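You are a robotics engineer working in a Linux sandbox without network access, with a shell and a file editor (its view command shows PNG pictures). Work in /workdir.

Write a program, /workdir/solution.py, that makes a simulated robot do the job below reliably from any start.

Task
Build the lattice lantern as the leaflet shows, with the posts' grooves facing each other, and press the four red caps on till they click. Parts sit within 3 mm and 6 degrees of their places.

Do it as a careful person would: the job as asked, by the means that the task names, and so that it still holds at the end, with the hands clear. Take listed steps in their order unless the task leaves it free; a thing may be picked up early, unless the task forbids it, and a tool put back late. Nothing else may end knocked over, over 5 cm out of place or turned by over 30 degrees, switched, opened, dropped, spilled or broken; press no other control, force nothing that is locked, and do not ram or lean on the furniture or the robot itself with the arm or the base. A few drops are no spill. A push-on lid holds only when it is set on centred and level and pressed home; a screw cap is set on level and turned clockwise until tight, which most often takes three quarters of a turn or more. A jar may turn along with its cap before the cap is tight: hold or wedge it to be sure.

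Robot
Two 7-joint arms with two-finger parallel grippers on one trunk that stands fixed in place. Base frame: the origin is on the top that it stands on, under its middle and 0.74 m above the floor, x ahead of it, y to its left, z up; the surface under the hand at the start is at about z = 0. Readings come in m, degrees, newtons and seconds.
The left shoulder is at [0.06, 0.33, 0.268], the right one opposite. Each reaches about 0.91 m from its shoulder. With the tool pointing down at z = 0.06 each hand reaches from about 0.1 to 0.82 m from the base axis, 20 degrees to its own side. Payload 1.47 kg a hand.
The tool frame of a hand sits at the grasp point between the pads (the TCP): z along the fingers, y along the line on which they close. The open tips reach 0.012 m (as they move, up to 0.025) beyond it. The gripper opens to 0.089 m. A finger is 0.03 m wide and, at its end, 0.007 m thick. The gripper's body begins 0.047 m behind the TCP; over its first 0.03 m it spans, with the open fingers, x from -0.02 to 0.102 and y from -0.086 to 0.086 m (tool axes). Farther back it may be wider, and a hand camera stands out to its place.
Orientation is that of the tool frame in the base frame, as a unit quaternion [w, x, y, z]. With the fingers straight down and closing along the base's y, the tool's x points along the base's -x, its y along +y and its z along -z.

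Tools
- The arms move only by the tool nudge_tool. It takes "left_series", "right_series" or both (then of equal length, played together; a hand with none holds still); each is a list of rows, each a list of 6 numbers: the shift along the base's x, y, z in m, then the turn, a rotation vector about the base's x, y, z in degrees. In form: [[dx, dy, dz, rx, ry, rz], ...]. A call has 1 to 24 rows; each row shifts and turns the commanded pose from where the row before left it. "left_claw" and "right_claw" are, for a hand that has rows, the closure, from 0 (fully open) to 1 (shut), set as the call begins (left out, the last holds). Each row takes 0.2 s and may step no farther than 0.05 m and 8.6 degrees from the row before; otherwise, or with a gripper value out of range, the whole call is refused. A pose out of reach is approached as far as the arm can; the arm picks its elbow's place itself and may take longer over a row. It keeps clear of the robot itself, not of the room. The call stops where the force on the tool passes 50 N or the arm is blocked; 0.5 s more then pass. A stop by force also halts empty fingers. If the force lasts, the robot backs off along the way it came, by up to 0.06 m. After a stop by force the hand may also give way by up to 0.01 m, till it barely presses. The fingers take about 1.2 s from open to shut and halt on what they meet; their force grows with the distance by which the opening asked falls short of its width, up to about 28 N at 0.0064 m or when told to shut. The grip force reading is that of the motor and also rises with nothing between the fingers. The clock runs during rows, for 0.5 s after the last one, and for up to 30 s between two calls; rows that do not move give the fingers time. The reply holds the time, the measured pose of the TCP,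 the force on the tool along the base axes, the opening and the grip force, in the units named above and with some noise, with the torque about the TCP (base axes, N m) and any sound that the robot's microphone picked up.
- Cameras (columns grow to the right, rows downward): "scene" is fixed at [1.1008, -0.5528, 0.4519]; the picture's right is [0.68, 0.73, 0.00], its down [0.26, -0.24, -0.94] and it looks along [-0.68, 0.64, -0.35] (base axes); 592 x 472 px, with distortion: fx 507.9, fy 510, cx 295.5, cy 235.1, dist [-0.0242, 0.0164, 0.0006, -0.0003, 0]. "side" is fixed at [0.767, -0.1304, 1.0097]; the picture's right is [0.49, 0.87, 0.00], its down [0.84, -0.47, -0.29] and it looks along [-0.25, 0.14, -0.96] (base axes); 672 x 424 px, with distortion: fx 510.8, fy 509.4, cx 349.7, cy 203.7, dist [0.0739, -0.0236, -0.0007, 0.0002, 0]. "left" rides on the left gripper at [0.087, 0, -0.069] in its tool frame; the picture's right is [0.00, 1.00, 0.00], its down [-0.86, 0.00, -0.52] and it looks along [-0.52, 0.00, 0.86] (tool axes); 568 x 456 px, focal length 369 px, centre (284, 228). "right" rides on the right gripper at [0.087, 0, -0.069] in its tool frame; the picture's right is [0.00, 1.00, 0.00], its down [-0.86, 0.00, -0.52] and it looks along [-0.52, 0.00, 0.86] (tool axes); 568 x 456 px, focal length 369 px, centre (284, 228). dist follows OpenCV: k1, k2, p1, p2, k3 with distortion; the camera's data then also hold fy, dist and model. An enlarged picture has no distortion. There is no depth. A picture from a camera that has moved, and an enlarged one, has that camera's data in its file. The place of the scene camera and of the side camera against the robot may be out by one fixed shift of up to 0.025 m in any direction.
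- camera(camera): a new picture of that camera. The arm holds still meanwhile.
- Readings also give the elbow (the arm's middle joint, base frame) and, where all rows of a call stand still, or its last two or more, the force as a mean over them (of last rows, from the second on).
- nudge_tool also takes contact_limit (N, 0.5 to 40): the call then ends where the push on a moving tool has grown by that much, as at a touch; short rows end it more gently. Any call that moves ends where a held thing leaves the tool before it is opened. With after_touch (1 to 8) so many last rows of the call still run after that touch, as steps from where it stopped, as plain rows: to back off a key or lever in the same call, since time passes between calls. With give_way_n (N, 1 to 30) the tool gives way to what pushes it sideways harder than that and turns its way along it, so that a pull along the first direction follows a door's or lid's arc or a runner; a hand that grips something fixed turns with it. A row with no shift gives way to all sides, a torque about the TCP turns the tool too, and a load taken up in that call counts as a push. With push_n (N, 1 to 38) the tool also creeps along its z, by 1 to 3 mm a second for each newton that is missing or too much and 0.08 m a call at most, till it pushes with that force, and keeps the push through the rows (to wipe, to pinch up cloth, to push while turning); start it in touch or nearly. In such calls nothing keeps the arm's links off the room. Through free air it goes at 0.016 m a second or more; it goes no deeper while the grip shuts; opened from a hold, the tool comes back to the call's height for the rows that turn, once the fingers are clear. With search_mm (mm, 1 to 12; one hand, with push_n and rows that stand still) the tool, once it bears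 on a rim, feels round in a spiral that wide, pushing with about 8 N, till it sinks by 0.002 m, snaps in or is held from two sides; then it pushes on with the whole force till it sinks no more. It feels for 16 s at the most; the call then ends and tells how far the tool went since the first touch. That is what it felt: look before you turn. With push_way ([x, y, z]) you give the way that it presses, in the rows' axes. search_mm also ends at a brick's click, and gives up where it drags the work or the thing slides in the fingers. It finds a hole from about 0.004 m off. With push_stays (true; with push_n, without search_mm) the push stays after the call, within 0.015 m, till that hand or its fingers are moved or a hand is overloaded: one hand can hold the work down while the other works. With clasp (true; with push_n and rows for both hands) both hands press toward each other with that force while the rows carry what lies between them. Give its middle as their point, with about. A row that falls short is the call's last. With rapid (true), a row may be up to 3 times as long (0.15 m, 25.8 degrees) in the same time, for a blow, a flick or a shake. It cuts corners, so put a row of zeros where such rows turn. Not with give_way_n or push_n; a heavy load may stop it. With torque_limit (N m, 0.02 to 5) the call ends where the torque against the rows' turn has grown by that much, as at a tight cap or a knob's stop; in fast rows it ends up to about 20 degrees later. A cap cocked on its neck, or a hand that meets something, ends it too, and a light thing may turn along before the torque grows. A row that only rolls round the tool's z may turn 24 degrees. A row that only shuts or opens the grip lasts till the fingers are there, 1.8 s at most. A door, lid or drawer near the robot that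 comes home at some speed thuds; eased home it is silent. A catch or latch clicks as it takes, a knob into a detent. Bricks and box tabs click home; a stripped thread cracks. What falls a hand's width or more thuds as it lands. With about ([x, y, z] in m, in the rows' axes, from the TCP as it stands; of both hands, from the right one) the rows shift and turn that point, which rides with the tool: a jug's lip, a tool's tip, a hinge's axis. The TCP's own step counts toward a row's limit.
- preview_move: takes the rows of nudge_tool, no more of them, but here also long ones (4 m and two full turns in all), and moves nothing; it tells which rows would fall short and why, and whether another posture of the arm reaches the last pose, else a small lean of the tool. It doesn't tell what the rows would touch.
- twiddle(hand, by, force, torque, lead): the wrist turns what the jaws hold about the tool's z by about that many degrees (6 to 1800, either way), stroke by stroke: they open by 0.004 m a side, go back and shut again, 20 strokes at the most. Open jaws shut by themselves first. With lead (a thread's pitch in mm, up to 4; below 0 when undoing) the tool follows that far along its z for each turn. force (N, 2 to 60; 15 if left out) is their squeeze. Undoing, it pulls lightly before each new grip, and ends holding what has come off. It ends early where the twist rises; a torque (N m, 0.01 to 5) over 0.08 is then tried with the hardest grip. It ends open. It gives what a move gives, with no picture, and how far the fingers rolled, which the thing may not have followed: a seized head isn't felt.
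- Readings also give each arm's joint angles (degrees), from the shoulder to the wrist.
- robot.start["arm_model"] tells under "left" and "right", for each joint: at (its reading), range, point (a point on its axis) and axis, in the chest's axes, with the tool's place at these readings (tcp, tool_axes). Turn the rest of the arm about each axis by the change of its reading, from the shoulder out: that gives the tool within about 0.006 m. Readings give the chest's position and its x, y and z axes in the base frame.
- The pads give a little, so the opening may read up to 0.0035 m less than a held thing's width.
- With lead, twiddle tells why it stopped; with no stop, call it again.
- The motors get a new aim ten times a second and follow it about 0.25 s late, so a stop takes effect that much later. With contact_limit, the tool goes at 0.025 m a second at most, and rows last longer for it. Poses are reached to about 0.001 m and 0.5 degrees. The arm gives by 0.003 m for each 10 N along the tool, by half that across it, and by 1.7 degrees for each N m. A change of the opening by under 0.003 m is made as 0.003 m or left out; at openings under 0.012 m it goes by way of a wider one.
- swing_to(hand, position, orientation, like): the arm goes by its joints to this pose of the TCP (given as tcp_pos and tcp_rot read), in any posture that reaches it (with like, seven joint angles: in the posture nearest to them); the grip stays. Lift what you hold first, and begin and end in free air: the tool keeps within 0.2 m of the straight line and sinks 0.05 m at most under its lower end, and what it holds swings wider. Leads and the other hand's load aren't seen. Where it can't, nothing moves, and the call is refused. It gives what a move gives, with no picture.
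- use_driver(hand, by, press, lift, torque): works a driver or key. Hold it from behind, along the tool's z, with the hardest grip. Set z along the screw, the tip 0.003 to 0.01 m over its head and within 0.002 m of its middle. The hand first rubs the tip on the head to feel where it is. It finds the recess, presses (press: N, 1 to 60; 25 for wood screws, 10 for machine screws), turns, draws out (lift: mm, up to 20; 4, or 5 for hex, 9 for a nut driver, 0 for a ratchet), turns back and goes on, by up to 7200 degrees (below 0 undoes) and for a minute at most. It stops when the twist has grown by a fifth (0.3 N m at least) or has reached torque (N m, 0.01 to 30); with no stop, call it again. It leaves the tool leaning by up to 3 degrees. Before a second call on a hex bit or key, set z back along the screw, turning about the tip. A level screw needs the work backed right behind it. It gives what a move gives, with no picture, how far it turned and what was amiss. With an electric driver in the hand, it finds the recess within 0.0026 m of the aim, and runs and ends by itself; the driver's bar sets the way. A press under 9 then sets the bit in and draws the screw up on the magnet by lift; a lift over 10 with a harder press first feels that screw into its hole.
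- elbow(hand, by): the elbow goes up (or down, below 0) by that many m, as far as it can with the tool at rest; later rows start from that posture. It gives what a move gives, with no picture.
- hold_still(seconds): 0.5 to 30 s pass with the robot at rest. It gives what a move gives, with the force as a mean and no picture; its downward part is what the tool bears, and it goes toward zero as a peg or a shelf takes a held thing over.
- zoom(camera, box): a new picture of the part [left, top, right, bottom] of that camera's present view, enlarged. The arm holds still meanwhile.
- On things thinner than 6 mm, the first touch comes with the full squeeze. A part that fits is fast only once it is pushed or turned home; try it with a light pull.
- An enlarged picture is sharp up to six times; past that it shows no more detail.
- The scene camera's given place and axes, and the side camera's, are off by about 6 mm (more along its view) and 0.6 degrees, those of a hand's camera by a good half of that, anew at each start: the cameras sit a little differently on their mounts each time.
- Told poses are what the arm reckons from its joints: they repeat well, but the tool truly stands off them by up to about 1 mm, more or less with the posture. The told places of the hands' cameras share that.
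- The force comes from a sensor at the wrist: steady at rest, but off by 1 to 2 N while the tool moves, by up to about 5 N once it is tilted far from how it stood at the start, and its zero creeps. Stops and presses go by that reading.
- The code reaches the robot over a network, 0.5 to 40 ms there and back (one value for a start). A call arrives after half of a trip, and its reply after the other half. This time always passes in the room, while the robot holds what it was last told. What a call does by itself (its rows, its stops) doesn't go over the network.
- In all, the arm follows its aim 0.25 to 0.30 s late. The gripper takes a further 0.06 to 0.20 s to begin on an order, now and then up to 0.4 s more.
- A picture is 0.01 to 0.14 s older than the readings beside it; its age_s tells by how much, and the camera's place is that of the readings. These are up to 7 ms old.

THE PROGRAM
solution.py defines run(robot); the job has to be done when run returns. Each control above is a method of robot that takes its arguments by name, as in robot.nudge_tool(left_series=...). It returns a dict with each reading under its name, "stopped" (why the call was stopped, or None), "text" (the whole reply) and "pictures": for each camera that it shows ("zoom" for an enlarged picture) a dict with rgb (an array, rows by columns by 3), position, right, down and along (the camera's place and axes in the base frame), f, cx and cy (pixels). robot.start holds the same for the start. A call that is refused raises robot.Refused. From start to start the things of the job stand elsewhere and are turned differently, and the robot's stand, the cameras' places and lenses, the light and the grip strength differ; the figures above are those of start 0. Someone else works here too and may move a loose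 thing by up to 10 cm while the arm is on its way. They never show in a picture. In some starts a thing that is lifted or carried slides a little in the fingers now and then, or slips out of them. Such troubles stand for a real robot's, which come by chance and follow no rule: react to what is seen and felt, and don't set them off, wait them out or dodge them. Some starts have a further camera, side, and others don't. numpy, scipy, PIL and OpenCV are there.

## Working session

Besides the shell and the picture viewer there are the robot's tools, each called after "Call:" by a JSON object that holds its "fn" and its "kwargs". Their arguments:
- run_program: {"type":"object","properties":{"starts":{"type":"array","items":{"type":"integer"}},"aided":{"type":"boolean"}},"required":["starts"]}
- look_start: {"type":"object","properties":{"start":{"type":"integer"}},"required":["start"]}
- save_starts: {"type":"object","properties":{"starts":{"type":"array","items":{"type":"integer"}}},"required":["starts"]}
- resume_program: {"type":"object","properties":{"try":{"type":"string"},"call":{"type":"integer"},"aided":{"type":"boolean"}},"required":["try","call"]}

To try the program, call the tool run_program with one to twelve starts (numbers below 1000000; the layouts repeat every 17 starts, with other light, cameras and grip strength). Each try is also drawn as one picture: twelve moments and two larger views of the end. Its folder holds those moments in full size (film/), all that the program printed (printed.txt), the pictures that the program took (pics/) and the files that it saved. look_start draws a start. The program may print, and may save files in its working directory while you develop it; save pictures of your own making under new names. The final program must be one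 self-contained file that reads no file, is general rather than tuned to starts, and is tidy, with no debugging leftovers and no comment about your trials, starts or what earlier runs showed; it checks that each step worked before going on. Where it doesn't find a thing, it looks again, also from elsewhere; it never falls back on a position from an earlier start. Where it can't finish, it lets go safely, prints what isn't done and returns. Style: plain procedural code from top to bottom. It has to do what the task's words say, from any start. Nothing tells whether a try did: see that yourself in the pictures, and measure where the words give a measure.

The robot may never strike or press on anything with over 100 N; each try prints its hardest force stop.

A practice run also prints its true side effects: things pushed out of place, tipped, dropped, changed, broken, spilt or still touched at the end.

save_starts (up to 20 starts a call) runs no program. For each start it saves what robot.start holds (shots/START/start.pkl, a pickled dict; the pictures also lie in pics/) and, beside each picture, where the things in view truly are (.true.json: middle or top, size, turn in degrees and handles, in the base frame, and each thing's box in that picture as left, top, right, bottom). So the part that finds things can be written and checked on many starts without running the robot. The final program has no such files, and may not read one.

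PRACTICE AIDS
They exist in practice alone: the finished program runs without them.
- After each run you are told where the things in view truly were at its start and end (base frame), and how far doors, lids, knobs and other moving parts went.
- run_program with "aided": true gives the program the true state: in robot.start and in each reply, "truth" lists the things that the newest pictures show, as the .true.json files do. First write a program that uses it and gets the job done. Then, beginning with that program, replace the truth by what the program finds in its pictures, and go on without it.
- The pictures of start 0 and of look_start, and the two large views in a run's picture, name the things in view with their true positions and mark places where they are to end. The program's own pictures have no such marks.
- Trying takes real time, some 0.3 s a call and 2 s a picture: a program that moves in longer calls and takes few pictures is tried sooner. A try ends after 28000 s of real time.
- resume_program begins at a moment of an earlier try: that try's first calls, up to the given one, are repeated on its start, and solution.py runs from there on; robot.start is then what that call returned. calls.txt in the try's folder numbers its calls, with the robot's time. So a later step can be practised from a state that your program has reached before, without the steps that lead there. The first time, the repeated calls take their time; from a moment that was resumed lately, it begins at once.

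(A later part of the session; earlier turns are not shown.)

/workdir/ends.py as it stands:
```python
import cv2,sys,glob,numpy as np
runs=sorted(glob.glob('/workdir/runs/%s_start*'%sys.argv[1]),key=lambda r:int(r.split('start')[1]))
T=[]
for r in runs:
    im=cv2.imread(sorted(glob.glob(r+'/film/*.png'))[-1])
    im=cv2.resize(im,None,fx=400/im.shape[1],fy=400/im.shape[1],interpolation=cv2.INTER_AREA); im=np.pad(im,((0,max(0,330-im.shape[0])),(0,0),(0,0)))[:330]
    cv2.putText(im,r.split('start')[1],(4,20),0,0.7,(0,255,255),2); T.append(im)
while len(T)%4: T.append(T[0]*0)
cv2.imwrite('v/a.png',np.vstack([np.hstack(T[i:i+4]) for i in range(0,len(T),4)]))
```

Call:
{"fn": "run_program", "kwargs": {"starts": [161,162,163,164,165,166,167,168,169,170]}}

```text
start 161: the program ran to its end; ended at 2509 s after 1685 calls; force stops 0; side effects: none; picture: runs/037_start161/film.png
truly, at the start (base frame, m): oak lantern base middle [0.425, 0.02, 0.029], turned 90.0 degrees; red candle cup middle [0.628, -0.203, 0.024], turned -127.0 degrees; battery candle middle [0.674, -0.118, 0.019], turned 91.0 degrees; grooved walnut post middle [0.546, -0.305, 0.096], turned 90.0 degrees; lattice panel middle [0.492, 0.325, 0.064], turned 90.0 degrees; maple rail middle [0.327, 0.13, 0.022], turned 166.0 degrees; grooved walnut post middle [0.492, -0.305, 0.096], turned 90.0 degrees; lattice panel middle [0.444, 0.325, 0.064], turned 90.0 degrees; maple rail middle [0.396, 0.185, 0.022], turned 90.0 degrees; grooved walnut post middle [0.438, -0.305, 0.096], turned 90.0 degrees; lattice panel middle [0.396, 0.325, 0.064], turned 90.0 degrees; maple rail middle [0.444, 0.185, 0.022], turned 90.0 degrees; grooved walnut post middle [0.384, -0.305, 0.096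], turned 90.0 degrees; lattice panel middle [0.348, 0.325, 0.064], turned 90.0 degrees; maple rail middle [0.638, 0.166, 0.02], turned 122.0 degrees; oak top frame middle [0.41, -0.163, 0.017], turned 90.0 degrees
truly, at the end (base frame, m): oak lantern base middle [0.426, 0.02, 0.029], turned 90.0 degrees; red candle cup middle [0.425, 0.02, 0.05], turned -7.0 degrees; battery candle middle [0.425, 0.02, 0.076], turned -16.0 degrees; grooved walnut post middle [0.372, -0.034, 0.098], turned 0.0 degrees; lattice panel middle [0.426, -0.034, 0.086], turned 0.0 degrees; maple rail middle [0.48, 0.02, 0.145], turned 90.0 degrees; grooved walnut post middle [0.372, 0.074, 0.098], turned -90.0 degrees; lattice panel middle [0.371, 0.019, 0.086], turned -90.0 degrees; maple rail middle [0.426, 0.074, 0.145], turned -180.0 degrees; grooved walnut post middle [0.48, -0.034, 0.098], turned 90.0 degrees; lattice panel middle [0.426, 0.074, 0.086], turned -180.0 degrees; maple rail middle [0.426, -0.034, 0.145], turned 0.0 degrees; grooved walnut post middle [0.48, 0.074, 0.098], turned -180.0 degrees; lattice panel middle [0.48, 0.02, 0.086], turned -90.0 degrees; maple rail middle [0.372, 0.02, 0.145], turned 90.0 degrees; oak top frame middle [0.426, 0.02, 0.161], turned 0.0 degrees
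Trying again: the rail has moved.
Trying again: the rail is not where it was.
Trying again: the rail lies otherwise than it seemed.
Trying again: the arm was stopped on its way.
Trying again: the frame has left the fingers.
Trying again: the frame is not where it was.
Trying again: the frame lies otherwise than it seemed.
Trying again: the frame is not where it was.
Trying again: the frame lies otherwise than it seemed.
Trying again: the frame is not where it was.
Trying again: the frame is not where it was.
Trying again: the frame lies otherwise than it seemed.
Trying again: the frame is not where it was.
Trying again: the frame has slid in the fingers.
Trying again: the roof has left the fingers.
The lantern is built.

start 162: the program ran to its end; ended at 2488 s after 1484 calls; force stops 0; side effects: none; picture: runs/037_start162/film.png
truly, at the start (base frame, m): oak lantern base middle [0.425, 0.02, 0.029], turned 90.0 degrees; red candle cup middle [0.618, -0.226, 0.024], turned -5.0 degrees; battery candle middle [0.61, 0.065, 0.037], turned -114.0 degrees; grooved walnut post middle [0.546, -0.305, 0.096], turned 90.0 degrees; lattice panel middle [0.492, 0.325, 0.064], turned 90.0 degrees; maple rail middle [0.288, 0.006, 0.01], turned 96.0 degrees; grooved walnut post middle [0.492, -0.305, 0.096], turned 90.0 degrees; lattice panel middle [0.444, 0.325, 0.064], turned 90.0 degrees; maple rail middle [0.396, 0.185, 0.022], turned 90.0 degrees; grooved walnut post middle [0.438, -0.305, 0.096], turned 90.0 degrees; lattice panel middle [0.396, 0.325, 0.064], turned 90.0 degrees; maple rail middle [0.444, 0.185, 0.022], turned 90.0 degrees; grooved walnut post middle [0.384, -0.305, 0.096], turned 90.0 degrees; lattice panel middle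 [0.348, 0.325, 0.064], turned 90.0 degrees; maple rail middle [0.492, 0.185, 0.022], turned 90.0 degrees; oak top frame middle [0.413, -0.15, 0.017], turned -88.0 degrees
truly, at the end (base frame, m): oak lantern base middle [0.426, 0.02, 0.029], turned 90.0 degrees; red candle cup middle [0.426, 0.021, 0.05], turned -93.0 degrees; battery candle middle [0.427, 0.021, 0.076], turned -55.0 degrees; grooved walnut post middle [0.372, -0.034, 0.098], turned 0.0 degrees; lattice panel middle [0.372, 0.021, 0.086], turned -90.0 degrees; maple rail middle [0.372, 0.021, 0.145], turned 90.0 degrees; grooved walnut post middle [0.372, 0.075, 0.098], turned -90.0 degrees; lattice panel middle [0.426, -0.034, 0.086], turned 0.0 degrees; maple rail middle [0.426, 0.074, 0.145], turned -180.0 degrees; grooved walnut post middle [0.48, 0.074, 0.098], turned 180.0 degrees; lattice panel middle [0.426, 0.074, 0.086], turned -180.0 degrees; maple rail middle [0.426, -0.034, 0.145], turned 180.0 degrees; grooved walnut post middle [0.48, -0.034, 0.098], turned 90.0 degrees; lattice panel middle [0.48, 0.021, 0.086], turned -90.0 degrees; maple rail middle [0.48, 0.021, 0.145], turned 90.0 degrees; oak top frame middle [0.426, 0.021, 0.161], turned 0.0 degrees
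Trying again: the cup has moved.
Trying again: the cup is not where it was.
Trying again: the cap is not felt where it was seen.
Trying again: the arm has no room to reach the cap.
Trying again: the cap has slid in the fingers.
Trying again: the cap lies otherwise than it seemed.
Trying again: the cap lies otherwise than it seemed.
The lantern is built.

start 163: the program ran to its end; ended at 1693 s after 1202 calls; force stops 0; side effects: none; picture: runs/037_start163/film.png
truly, at the start (base frame, m): oak lantern base middle [0.425, 0.02, 0.029], turned 90.0 degrees; red candle cup middle [0.639, -0.348, 0.02], turned 26.0 degrees; battery candle middle [0.551, -0.089, 0.037], turned 88.0 degrees; grooved walnut post middle [0.546, -0.305, 0.096], turned 90.0 degrees; lattice panel middle [0.492, 0.325, 0.064], turned 90.0 degrees; maple rail middle [0.311, 0.208, 0.022], turned -62.0 degrees; grooved walnut post middle [0.492, -0.305, 0.096], turned 90.0 degrees; lattice panel middle [0.444, 0.325, 0.064], turned 90.0 degrees; maple rail middle [0.402, 0.153, 0.022], turned 18.0 degrees; grooved walnut post middle [0.438, -0.305, 0.096], turned 90.0 degrees; lattice panel middle [0.396, 0.325, 0.064], turned 90.0 degrees; maple rail middle [0.574, 0.199, 0.022], turned -134.0 degrees; grooved walnut post middle [0.384, -0.305, 0.096], turned 90.0 degrees; lattice panel middle [0.348, 0.325, 0.064], turned 90.0 degrees; maple rail middle [0.492, 0.185, 0.022], turned 90.0 degrees; oak top frame middle [0.41, -0.163, 0.017], turned 90.0 degrees
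truly, at the end (base frame, m): oak lantern base middle [0.425, 0.02, 0.029], turned 90.0 degrees; red candle cup middle [0.426, 0.02, 0.05], turned -20.0 degrees; battery candle middle [0.426, 0.02, 0.076], turned -1.0 degrees; grooved walnut post middle [0.48, 0.074, 0.098], turned 180.0 degrees; lattice panel middle [0.426, -0.035, 0.086], turned 0.0 degrees; maple rail middle [0.426, 0.074, 0.145], turned 0.0 degrees; grooved walnut post middle [0.372, 0.073, 0.098], turned -90.0 degrees; lattice panel middle [0.371, 0.019, 0.086], turned -90.0 degrees; maple rail middle [0.48, 0.019, 0.145], turned 90.0 degrees; grooved walnut post middle [0.372, -0.035, 0.098], turned 0.0 degrees; lattice panel middle [0.426, 0.074, 0.086], turned -180.0 degrees; maple rail middle [0.426, -0.035, 0.145], turned 0.0 degrees; grooved walnut post middle [0.48, -0.034, 0.098], turned 90.0 degrees; lattice panel middle [0.48, 0.02, 0.086], turned -90.0 degrees; maple rail middle [0.372, 0.019, 0.145], turned -90.0 degrees; oak top frame middle [0.426, 0.02, 0.161], turned 180.0 degrees
Trying again: the cup lies otherwise than it seemed.
Trying again: the cup lies otherwise than it seemed.
The lantern is built.

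start 164: the program ran to its end; ended at 2912 s after 2027 calls; force stops 0; side effects: none; picture: runs/037_start164/film.png
truly, at the start (base frame, m): oak lantern base middle [0.425, 0.02, 0.029], turned 90.0 degrees; red candle cup middle [0.608, 0.03, 0.024], turned 23.0 degrees; battery candle middle [0.618, -0.353, 0.037], turned 69.0 degrees; grooved walnut post middle [0.546, -0.305, 0.096], turned 90.0 degrees; lattice panel middle [0.492, 0.325, 0.064], turned 90.0 degrees; maple rail middle [0.322, 0.151, 0.022], turned -26.0 degrees; grooved walnut post middle [0.492, -0.305, 0.096], turned 90.0 degrees; lattice panel middle [0.444, 0.325, 0.064], turned 90.0 degrees; maple rail middle [0.29, 0.332, 0.01], turned -93.0 degrees; grooved walnut post middle [0.438, -0.305, 0.096], turned 90.0 degrees; lattice panel middle [0.396, 0.325, 0.064], turned 90.0 degrees; maple rail middle [0.504, 0.166, 0.022], turned -174.0 degrees; grooved walnut post middle [0.384, -0.305, 0.096], turned 90.0 degrees; lattice panel middle [0.348, 0.325, 0.064], turned 90.0 degrees; maple rail middle [0.582, 0.129, 0.022], turned 178.0 degrees; oak top frame middle [0.41, -0.163, 0.017], turned 90.0 degrees
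truly, at the end (base frame, m): oak lantern base middle [0.425, 0.02, 0.029], turned 90.0 degrees; red candle cup middle [0.426, 0.02, 0.05], turned 113.0 degrees; battery candle middle [0.427, 0.02, 0.076], turned -111.0 degrees; grooved walnut post middle [0.371, -0.034, 0.098], turned 0.0 degrees; lattice panel middle [0.426, -0.034, 0.086], turned 0.0 degrees; maple rail middle [0.426, 0.074, 0.145], turned -180.0 degrees; grooved walnut post middle [0.371, 0.074, 0.098], turned -90.0 degrees; lattice panel middle [0.371, 0.02, 0.086], turned 90.0 degrees; maple rail middle [0.426, -0.034, 0.145], turned 0.0 degrees; grooved walnut post middle [0.48, 0.074, 0.098], turned 180.0 degrees; lattice panel middle [0.426, 0.074, 0.086], turned -180.0 degrees; maple rail middle [0.371, 0.02, 0.145], turned 90.0 degrees; grooved walnut post middle [0.48, -0.034, 0.098], turned 90.0 degrees; lattice panel middle [0.48, 0.02, 0.086], turned -90.0 degrees; maple rail middle [0.48, 0.02, 0.145], turned 90.0 degrees; oak top frame middle [0.426, 0.02, 0.161], turned -90.0 degrees
Trying again: the arm was stopped on its way.
Trying again: the post has left the fingers.
Trying again: the post lies otherwise than it seemed.
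Trying again: the post does not sit right.
Trying again: the rail did not go in.
Trying again: the rail did not go in.
Trying again: the rail did not go in.
Trying again: the rail did not go in.
Trying again: the rail did not go in.
Trying again: the rail did not go in.
Trying again: the rail did not go in.
Trying again: the rail did not go in.
Trying again: the rail did not go in.
Trying again: the rail did not go in.
The lantern is built.

start 165: the program ran to its end; ended at 2363 s after 1455 calls; force stops 0; side effects: none; picture: runs/037_start165/film.png
truly, at the start (base frame, m): oak lantern base middle [0.475, 0.17, 0.029], turned 90.0 degrees; red candle cup middle [0.615, -0.04, 0.024], turned 90.0 degrees; battery candle middle [0.604, 0.086, 0.037], turned -56.0 degrees; grooved walnut post middle [0.596, -0.155, 0.096], turned 90.0 degrees; lattice panel middle [0.542, 0.475, 0.064], turned 90.0 degrees; maple rail middle [0.398, 0.335, 0.022], turned 90.0 degrees; grooved walnut post middle [0.542, -0.155, 0.096], turned 90.0 degrees; lattice panel middle [0.494, 0.475, 0.064], turned 90.0 degrees; maple rail middle [0.33, 0.143, 0.007], turned -92.0 degrees; grooved walnut post middle [0.488, -0.155, 0.096], turned 90.0 degrees; lattice panel middle [0.446, 0.475, 0.064], turned 90.0 degrees; maple rail middle [0.472, 0.346, 0.022], turned 120.0 degrees; grooved walnut post middle [0.434, -0.155, 0.096], turned 90.0 degrees; lattice panel middle [0.398, 0.475, 0.064], turned 90.0 degrees; maple rail middle [0.57, 0.321, 0.022], turned -171.0 degrees; oak top frame middle [0.46, -0.013, 0.017], turned 90.0 degrees
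truly, at the end (base frame, m): oak lantern base middle [0.475, 0.17, 0.029], turned 90.0 degrees; red candle cup middle [0.475, 0.169, 0.05], turned 120.0 degrees; battery candle middle [0.475, 0.17, 0.076], turned -177.0 degrees; grooved walnut post middle [0.421, 0.116, 0.098], turned 0.0 degrees; lattice panel middle [0.476, 0.116, 0.086], turned 0.0 degrees; maple rail middle [0.476, 0.224, 0.145], turned 0.0 degrees; grooved walnut post middle [0.53, 0.116, 0.098], turned 90.0 degrees; lattice panel middle [0.53, 0.169, 0.086], turned 90.0 degrees; maple rail middle [0.476, 0.116, 0.145], turned 0.0 degrees; grooved walnut post middle [0.421, 0.224, 0.098], turned -90.0 degrees; lattice panel middle [0.476, 0.224, 0.086], turned -180.0 degrees; maple rail middle [0.421, 0.169, 0.145], turned -90.0 degrees; grooved walnut post middle [0.53, 0.224, 0.098], turned -180.0 degrees; lattice panel middle [0.421, 0.169, 0.086], turned -90.0 degrees; maple rail middle [0.53, 0.169, 0.145], turned -90.0 degrees; oak top frame middle [0.475, 0.17, 0.161], turned 90.0 degrees
Trying again: the fingers met something beside the rail.
Trying again: the rail lies otherwise than it seemed.
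Trying again: the rail lies otherwise than it seemed.
Trying again: the rail is not where it was.
The lantern is built.

start 166: the program ran to its end; ended at 1980 s after 1403 calls; force stops 0; side effects: none; picture: runs/037_start166/film.png
truly, at the start (base frame, m): oak lantern base middle [0.456, 0.067, 0.029], turned 45.0 degrees; red candle cup middle [0.443, -0.214, 0.024], turned 142.0 degrees; battery candle middle [0.509, -0.134, 0.037], turned -78.0 degrees; grooved walnut post middle [0.312, -0.248, 0.096], turned 45.0 degrees; lattice panel middle [0.719, 0.235, 0.064], turned 45.0 degrees; maple rail middle [0.549, 0.404, 0.01], turned 88.0 degrees; grooved walnut post middle [0.274, -0.21, 0.096], turned 45.0 degrees; lattice panel middle [0.685, 0.269, 0.064], turned 45.0 degrees; maple rail middle [0.552, 0.204, 0.022], turned 45.0 degrees; grooved walnut post middle [0.235, -0.172, 0.096], turned 45.0 degrees; lattice panel middle [0.651, 0.303, 0.064], turned 45.0 degrees; maple rail middle [0.586, 0.17, 0.022], turned 45.0 degrees; grooved walnut post middle [0.197, -0.134, 0.096], turned 45.0 degrees; lattice panel middle [0.617, 0.337, 0.064], turned 45.0 degrees; maple rail middle [0.615, 0.11, 0.022], turned 84.0 degrees; oak top frame middle [0.316, -0.052, 0.017], turned 45.0 degrees
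truly, at the end (base frame, m): oak lantern base middle [0.456, 0.067, 0.029], turned 45.0 degrees; red candle cup middle [0.457, 0.068, 0.05], turned 112.0 degrees; battery candle middle [0.456, 0.068, 0.076], turned -47.0 degrees; grooved walnut post middle [0.457, 0.144, 0.098], turned -135.0 degrees; lattice panel middle [0.496, 0.105, 0.086], turned -45.0 degrees; maple rail middle [0.418, 0.029, 0.145], turned 135.0 degrees; grooved walnut post middle [0.456, -0.009, 0.098], turned 45.0 degrees; lattice panel middle [0.419, 0.106, 0.086], turned 45.0 degrees; maple rail middle [0.418, 0.106, 0.145], turned -135.0 degrees; grooved walnut post middle [0.533, 0.067, 0.098], turned 135.0 degrees; lattice panel middle [0.419, 0.029, 0.086], turned 135.0 degrees; maple rail middle [0.495, 0.105, 0.145], turned -45.0 degrees; grooved walnut post middle [0.38, 0.067, 0.098], turned -45.0 degrees; lattice panel middle [0.495, 0.029, 0.086], turned 45.0 degrees; maple rail middle [0.495, 0.03, 0.145], turned -135.0 degrees; oak top frame middle [0.456, 0.067, 0.161], turned 45.0 degrees
Trying again: the arm was stopped on its way.
Trying again: the frame has left the fingers.
Trying again: the cap has slid in the fingers.
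Trying again: the cap lies otherwise than it seemed.
Trying again: the cap is not seen in its seat.
Trying again: the cap has slid in the fingers.
The lantern is built.

start 167: the program ran to its end; ended at 1832 s after 1282 calls; force stops 0; side effects: none; picture: runs/037_start167/film.png
truly, at the start (base frame, m): oak lantern base middle [0.425, 0.02, 0.029], turned 90.0 degrees; red candle cup middle [0.609, -0.181, 0.024], turned -172.0 degrees; battery candle middle [0.611, 0.094, 0.037], turned 6.0 degrees; grooved walnut post middle [0.546, -0.305, 0.096], turned 90.0 degrees; lattice panel middle [0.492, 0.325, 0.064], turned 90.0 degrees; maple rail middle [0.396, 0.211, 0.022], turned 113.0 degrees; grooved walnut post middle [0.492, -0.305, 0.096], turned 90.0 degrees; lattice panel middle [0.444, 0.325, 0.064], turned 90.0 degrees; maple rail middle [0.268, 0.292, 0.017], turned -144.0 degrees; grooved walnut post middle [0.438, -0.305, 0.096], turned 90.0 degrees; lattice panel middle [0.396, 0.325, 0.064], turned 90.0 degrees; maple rail middle [0.444, 0.185, 0.022], turned 90.0 degrees; grooved walnut post middle [0.384, -0.305, 0.096], turned 90.0 degrees; lattice panel middle [0.348, 0.325, 0.064], turned 90.0 degrees; maple rail middle [0.549, 0.173, 0.022], turned 95.0 degrees; oak top frame middle [0.41, -0.163, 0.017], turned 90.0 degrees
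truly, at the end (base frame, m): oak lantern base middle [0.426, 0.02, 0.029], turned 90.0 degrees; red candle cup middle [0.426, 0.021, 0.05], turned -82.0 degrees; battery candle middle [0.426, 0.022, 0.076], turned -54.0 degrees; grooved walnut post middle [0.371, 0.074, 0.098], turned -90.0 degrees; lattice panel middle [0.48, 0.02, 0.086], turned -90.0 degrees; maple rail middle [0.372, 0.02, 0.145], turned 90.0 degrees; grooved walnut post middle [0.48, -0.034, 0.098], turned 90.0 degrees; lattice panel middle [0.426, 0.075, 0.086], turned -180.0 degrees; maple rail middle [0.426, 0.075, 0.145], turned 0.0 degrees; grooved walnut post middle [0.48, 0.074, 0.098], turned -180.0 degrees; lattice panel middle [0.371, 0.02, 0.086], turned 90.0 degrees; maple rail middle [0.426, -0.034, 0.145], turned -180.0 degrees; grooved walnut post middle [0.372, -0.034, 0.098], turned 0.0 degrees; lattice panel middle [0.426, -0.034, 0.086], turned 0.0 degrees; maple rail middle [0.48, 0.02, 0.145], turned -90.0 degrees; oak top frame middle [0.426, 0.02, 0.161], turned -90.0 degrees
Trying again: the post lies otherwise than it seemed.
Trying again: the post lies otherwise than it seemed.
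Trying again: the panel has slid in the fingers.
Trying again: the rail lies otherwise than it seemed.
The lantern is built.

start 168: the program ran to its end; ended at 1745 s after 1220 calls; force stops 0; side effects: none; picture: runs/037_start168/film.png
truly, at the start (base frame, m): oak lantern base middle [0.475, 0.17, 0.029], turned 90.0 degrees; red candle cup middle [0.679, -0.089, 0.024], turned 34.0 degrees; battery candle middle [0.605, 0.299, 0.037], turned 138.0 degrees; grooved walnut post middle [0.596, -0.155, 0.096], turned 90.0 degrees; lattice panel middle [0.542, 0.475, 0.064], turned 90.0 degrees; maple rail middle [0.398, 0.335, 0.022], turned 90.0 degrees; grooved walnut post middle [0.542, -0.155, 0.096], turned 90.0 degrees; lattice panel middle [0.494, 0.475, 0.064], turned 90.0 degrees; maple rail middle [0.446, 0.335, 0.022], turned 90.0 degrees; grooved walnut post middle [0.488, -0.155, 0.096], turned 90.0 degrees; lattice panel middle [0.446, 0.475, 0.064], turned 90.0 degrees; maple rail middle [0.494, 0.335, 0.022], turned 90.0 degrees; grooved walnut post middle [0.434, -0.155, 0.096], turned 90.0 degrees; lattice panel middle [0.398, 0.475, 0.064], turned 90.0 degrees; maple rail middle [0.542, 0.335, 0.022], turned 90.0 degrees; oak top frame middle [0.46, -0.013, 0.017], turned 90.0 degrees
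truly, at the end (base frame, m): oak lantern base middle [0.476, 0.17, 0.029], turned 90.0 degrees; red candle cup middle [0.475, 0.17, 0.05], turned 34.0 degrees; battery candle middle [0.475, 0.17, 0.076], turned -102.0 degrees; grooved walnut post middle [0.53, 0.116, 0.098], turned 90.0 degrees; lattice panel middle [0.476, 0.224, 0.086], turned -180.0 degrees; maple rail middle [0.476, 0.225, 0.145], turned 0.0 degrees; grooved walnut post middle [0.422, 0.116, 0.098], turned 0.0 degrees; lattice panel middle [0.476, 0.116, 0.086], turned 180.0 degrees; maple rail middle [0.476, 0.116, 0.145], turned 0.0 degrees; grooved walnut post middle [0.422, 0.224, 0.098], turned -90.0 degrees; lattice panel middle [0.422, 0.17, 0.086], turned 90.0 degrees; maple rail middle [0.422, 0.17, 0.145], turned -90.0 degrees; grooved walnut post middle [0.53, 0.224, 0.098], turned -180.0 degrees; lattice panel middle [0.53, 0.17, 0.086], turned 90.0 degrees; maple rail middle [0.53, 0.17, 0.145], turned 90.0 degrees; oak top frame middle [0.476, 0.17, 0.161], turned 180.0 degrees
The lantern is built.

start 169: the program ran to its end; ended at 1809 s after 1270 calls; force stops 0; side effects: none; picture: runs/037_start169/film.png
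truly, at the start (base frame, m): oak lantern base middle [0.472, 0.165, 0.029], turned 90.0 degrees; red candle cup middle [0.636, -0.033, 0.024], turned -107.0 degrees; battery candle middle [0.613, 0.041, 0.037], turned 90.0 degrees; grooved walnut post middle [0.595, -0.159, 0.096], turned 90.0 degrees; lattice panel middle [0.538, 0.47, 0.064], turned 90.0 degrees; maple rail middle [0.354, 0.23, 0.022], turned -91.0 degrees; grooved walnut post middle [0.541, -0.16, 0.096], turned 90.0 degrees; lattice panel middle [0.49, 0.47, 0.064], turned 90.0 degrees; maple rail middle [0.442, 0.33, 0.022], turned 90.0 degrees; grooved walnut post middle [0.487, -0.16, 0.096], turned 90.0 degrees; lattice panel middle [0.442, 0.47, 0.064], turned 90.0 degrees; maple rail middle [0.49, 0.33, 0.022], turned 90.0 degrees; grooved walnut post middle [0.433, -0.16, 0.096], turned 90.0 degrees; lattice panel middle [0.394, 0.47, 0.064], turned 90.0 degrees; maple rail middle [0.561, 0.305, 0.022], turned 86.0 degrees; oak top frame middle [0.458, -0.018, 0.017], turned 90.0 degrees
truly, at the end (base frame, m): oak lantern base middle [0.473, 0.167, 0.029], turned 90.0 degrees; red candle cup middle [0.472, 0.167, 0.05], turned 15.0 degrees; battery candle middle [0.473, 0.167, 0.076], turned -87.0 degrees; grooved walnut post middle [0.419, 0.113, 0.098], turned 0.0 degrees; lattice panel middle [0.474, 0.113, 0.086], turned 0.0 degrees; maple rail middle [0.527, 0.167, 0.145], turned -90.0 degrees; grooved walnut post middle [0.527, 0.113, 0.098], turned 90.0 degrees; lattice panel middle [0.527, 0.167, 0.086], turned 90.0 degrees; maple rail middle [0.474, 0.221, 0.145], turned -180.0 degrees; grooved walnut post middle [0.419, 0.221, 0.098], turned -90.0 degrees; lattice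 panel middle [0.419, 0.167, 0.086], turned 90.0 degrees; maple rail middle [0.474, 0.113, 0.145], turned 180.0 degrees; grooved walnut post middle [0.527, 0.221, 0.098], turned -180.0 degrees; lattice panel middle [0.474, 0.221, 0.086], turned 0.0 degrees; maple rail middle [0.419, 0.167, 0.145], turned -90.0 degrees; oak top frame middle [0.473, 0.167, 0.161], turned 180.0 degrees
Trying again: the rail has moved.
Trying again: the rail is not where it was.
Trying again: the rail has moved.
The lantern is built.

start 170: the program ran to its end; ended at 1818 s after 1279 calls; force stops 0; side effects: none; picture: runs/037_start170/film.png
truly, at the start (base frame, m): oak lantern base middle [0.425, 0.02, 0.029], turned 90.0 degrees; red candle cup middle [0.608, -0.182, 0.024], turned 73.0 degrees; battery candle middle [0.624, 0.195, 0.037], turned 99.0 degrees; grooved walnut post middle [0.546, -0.305, 0.096], turned 90.0 degrees; lattice panel middle [0.492, 0.325, 0.064], turned 90.0 degrees; maple rail middle [0.271, 0.29, 0.017], turned -146.0 degrees; grooved walnut post middle [0.492, -0.305, 0.096], turned 90.0 degrees; lattice panel middle [0.444, 0.325, 0.064], turned 90.0 degrees; maple rail middle [0.411, 0.187, 0.022], turned 81.0 degrees; grooved walnut post middle [0.438, -0.305, 0.096], turned 90.0 degrees; lattice panel middle [0.396, 0.325, 0.064], turned 90.0 degrees; maple rail middle [0.555, -0.106, 0.022], turned 178.0 degrees; grooved walnut post middle [0.384, -0.305, 0.096], turned 90.0 degrees; lattice panel middle [0.348, 0.325, 0.064], turned 90.0 degrees; maple rail middle [0.538, 0.191, 0.022], turned 92.0 degrees; oak top frame middle [0.41, -0.163, 0.017], turned 90.0 degrees
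truly, at the end (base frame, m): oak lantern base middle [0.426, 0.022, 0.029], turned 89.0 degrees; red candle cup middle [0.427, 0.022, 0.05], turned 164.0 degrees; battery candle middle [0.427, 0.021, 0.076], turned -139.0 degrees; grooved walnut post middle [0.372, -0.032, 0.098], turned -1.0 degrees; lattice panel middle [0.428, 0.076, 0.086], turned 179.0 degrees; maple rail middle [0.373, 0.021, 0.145], turned -91.0 degrees; grooved walnut post middle [0.373, 0.076, 0.098], turned -91.0 degrees; lattice panel middle [0.373, 0.021, 0.086], turned 90.0 degrees; maple rail middle [0.427, -0.033, 0.145], turned -1.0 degrees; grooved walnut post middle [0.48, -0.033, 0.098], turned 89.0 degrees; lattice panel middle [0.427, -0.033, 0.086], turned 180.0 degrees; maple rail middle [0.428, 0.076, 0.145], turned 179.0 degrees; grooved walnut post middle [0.481, 0.075, 0.098], turned 179.0 degrees; lattice panel middle [0.481, 0.02, 0.086], turned -90.0 degrees; maple rail middle [0.481, 0.02, 0.145], turned 90.0 degrees; oak top frame middle [0.427, 0.021, 0.161], turned 179.0 degrees
Trying again: the post lies otherwise than it seemed.
Trying again: the panel did not go in.
The lantern is built.
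```

```bash
cd /workdir && cmp solution.py /tmp/solution_037.py && cmp solution.py runs/037_start170/solution.py && echo "file is the one that was run"; grep -il "click" runs/037_*/printed.txt; python ends.py 037; python - <<'E'
import cv2,glob,numpy as np
T=[]
for s in range(161,171):
    fs=sorted(glob.glob('runs/037_start%d/pics/*.png'%s),key=lambda f:int(f.split('/')[-1].split('_')[0]))
    for f in fs[-2:]:
        im=cv2.resize(cv2.imread(f),(400,320),interpolation=cv2.INTER_AREA); cv2.putText(im,'%d %s'%(s,f.split('/')[-1][:-4]),(4,18),0,0.55,(0,255,255),2); T.append(im)
cv2.imwrite('v/b.png',np.vstack([np.hstack(T[i:i+4]) for i in range(0,20,4)]))
E
grep -c "left the fingers" runs/037_*/printed.txt | tr '\n' ' '; echo; grep -c "slid in" runs/037_*/printed.txt | tr '\n' ' '; echo; grep -n "stopped on its way" -B8 -A2 solution.py | head -70; grep -n "def call" -A9 solution.py
```

```text
file is the one that was run
runs/037_start161/printed.txt:2 runs/037_start162/printed.txt:0 runs/037_start163/printed.txt:0 runs/037_start164/printed.txt:1 runs/037_start165/printed.txt:0 runs/037_start166/printed.txt:1 runs/037_start167/printed.txt:0 runs/037_start168/printed.txt:0 runs/037_start169/printed.txt:0 runs/037_start170/printed.txt:0 
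runs/037_start161/printed.txt:1 runs/037_start162/printed.txt:1 runs/037_start163/printed.txt:0 runs/037_start164/printed.txt:0 runs/037_start165/printed.txt:0 runs/037_start166/printed.txt:2 runs/037_start167/printed.txt:1 runs/037_start168/printed.txt:0 runs/037_start169/printed.txt:0 runs/037_start170/printed.txt:0 
1067-    step = step_to(hand, pose)
1068-    count = int(max(norm(step[:3]) / (0.2 * speed), norm(step[3:]) / 5)) + 1
1069-    return nudge(hand, [step / count] * count, **options)
1070-
1071-
1072-def glide(hand, pose, speed=0.1):
1073-    """Moves straight to a pose through free air. With a part in the hand, it minds the slightest touch."""
1074-    if slide(hand, pose, speed, **(dict(contact_limit=6) if ARMS[hand]["held"] else {})):
1075:        raise Setback("the arm was stopped on its way")
1076-
1077-
--
1088-                         like=(joints * ARMS[hand]["sign"]).tolist())
1089-        except Setback:
1090-            if not halvings:
1091-                raise
1092-    if reply is None:
1093-        swing(hand, stops[5], poses[5], halvings - 1)
1094-        swing(hand, joints, pose, halvings - 1)
1095-    elif reply["stopped"]:
1096:        raise Setback("the arm was stopped on its way")
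1097-
1098-
1041:def call(name, **arguments):
1042-    try:
1043-        reply = getattr(NOW["robot"], name)(**arguments)
1044-    except NOW["robot"].Refused as refusal:
1045-        raise Setback(f"a move was refused: {refusal}") from None
1046-    NOW.update(reply, clicks=NOW["clicks"] + any(word in str(reply.get("heard")) for word in ("click", "snap")))
1047-    return reply
1048-
1049-
1050-def nudge(hand, rows, **options):
```

View /workdir/v/b.png

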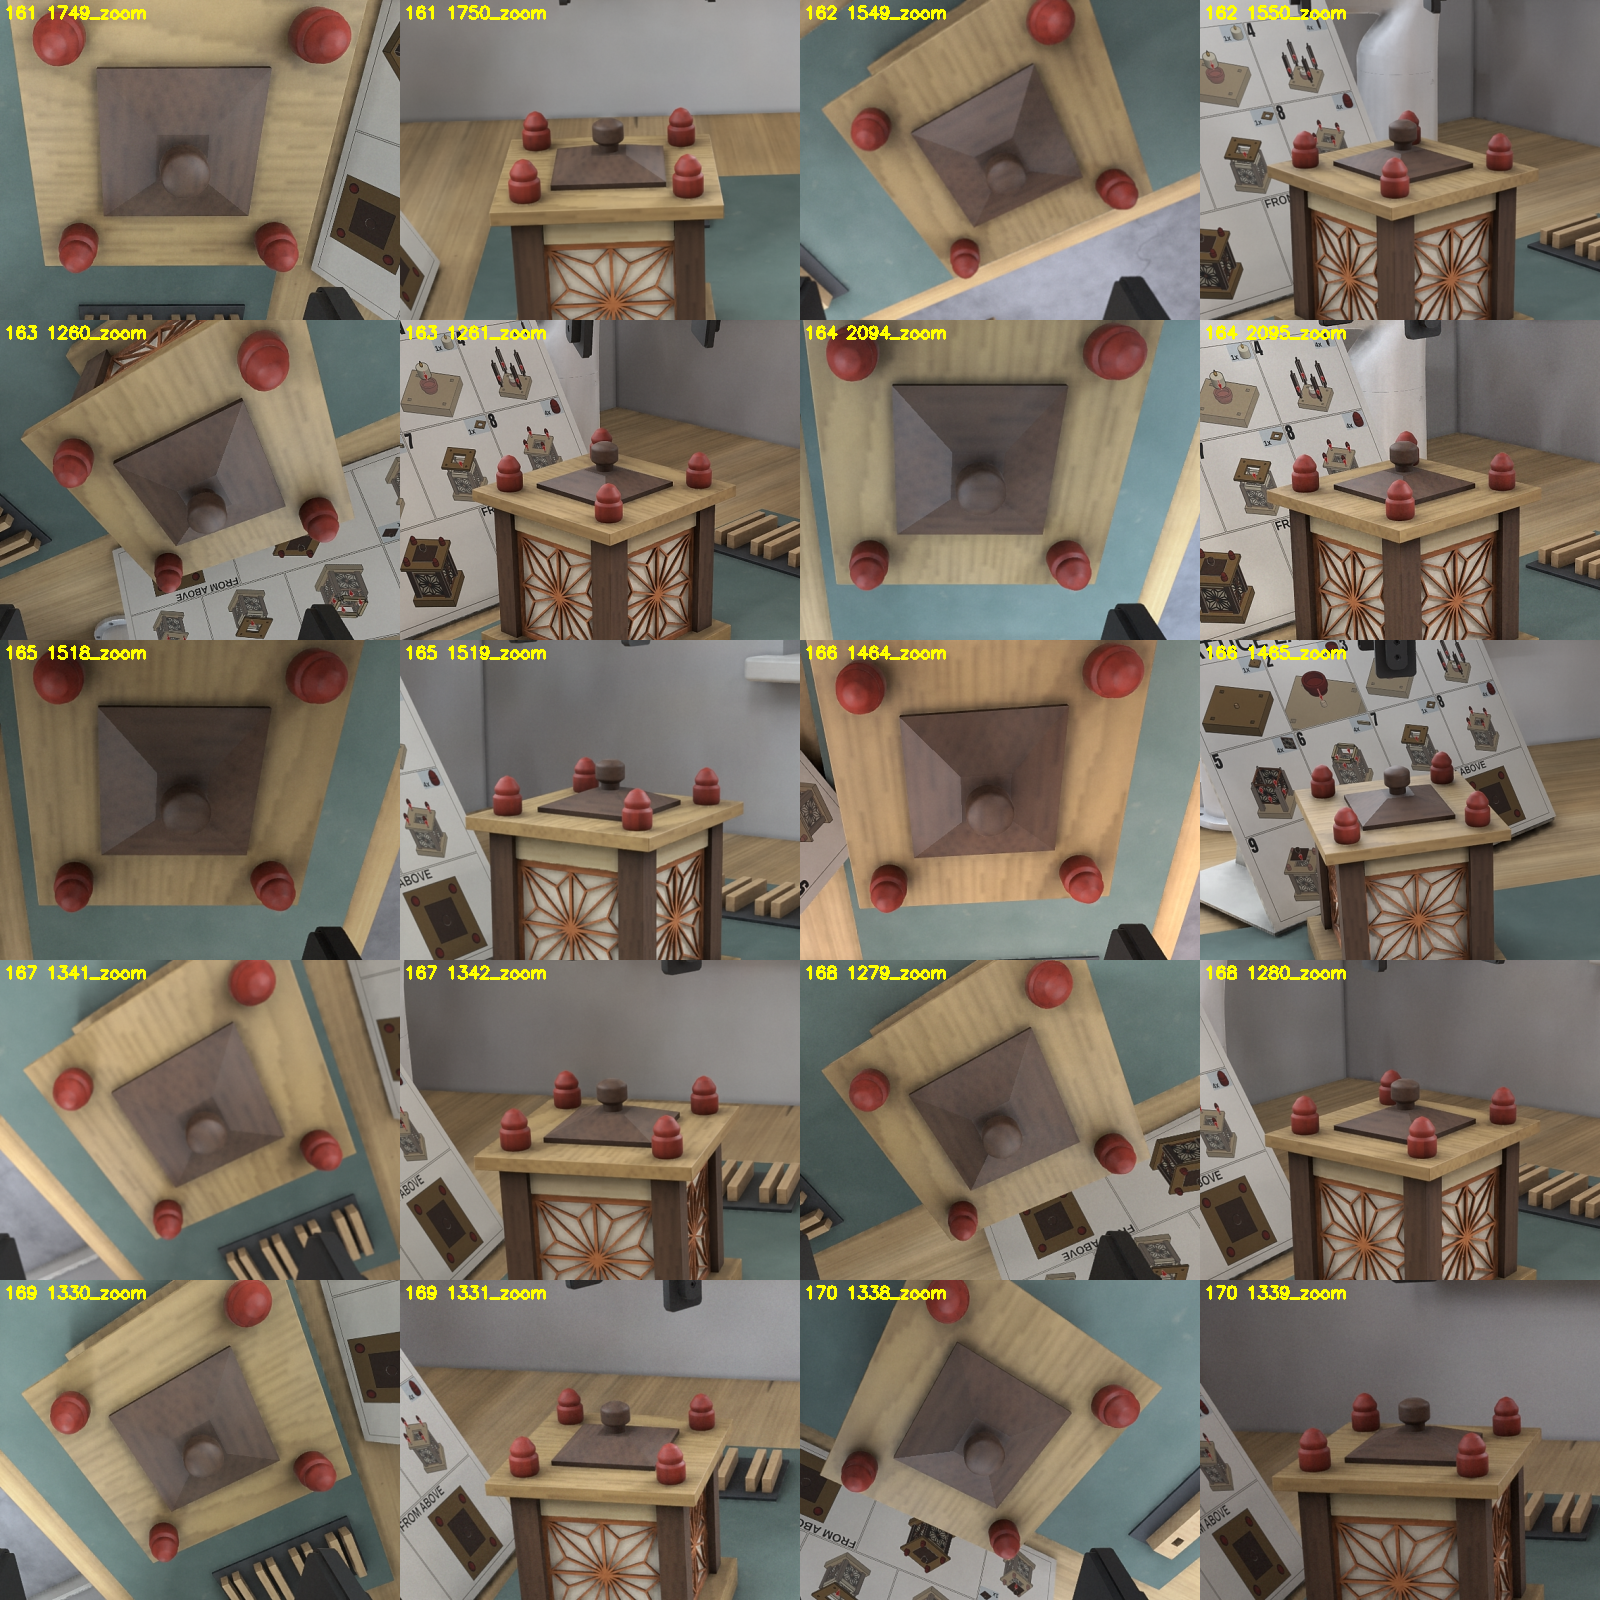

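View /workdir/v/a.png

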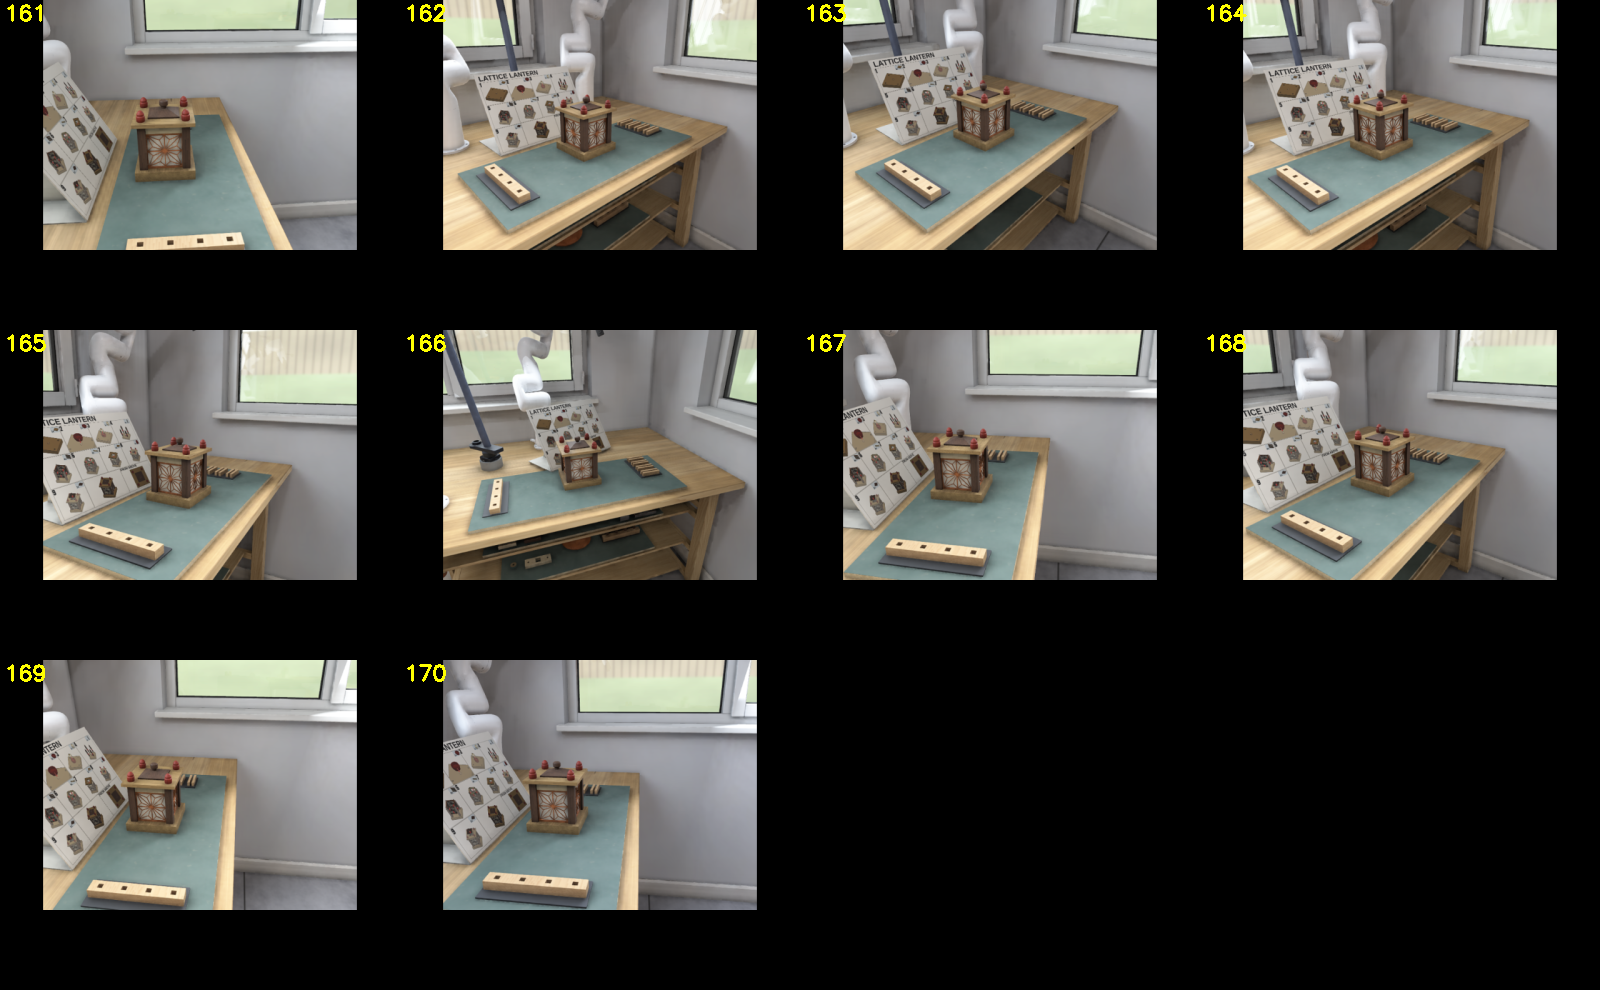

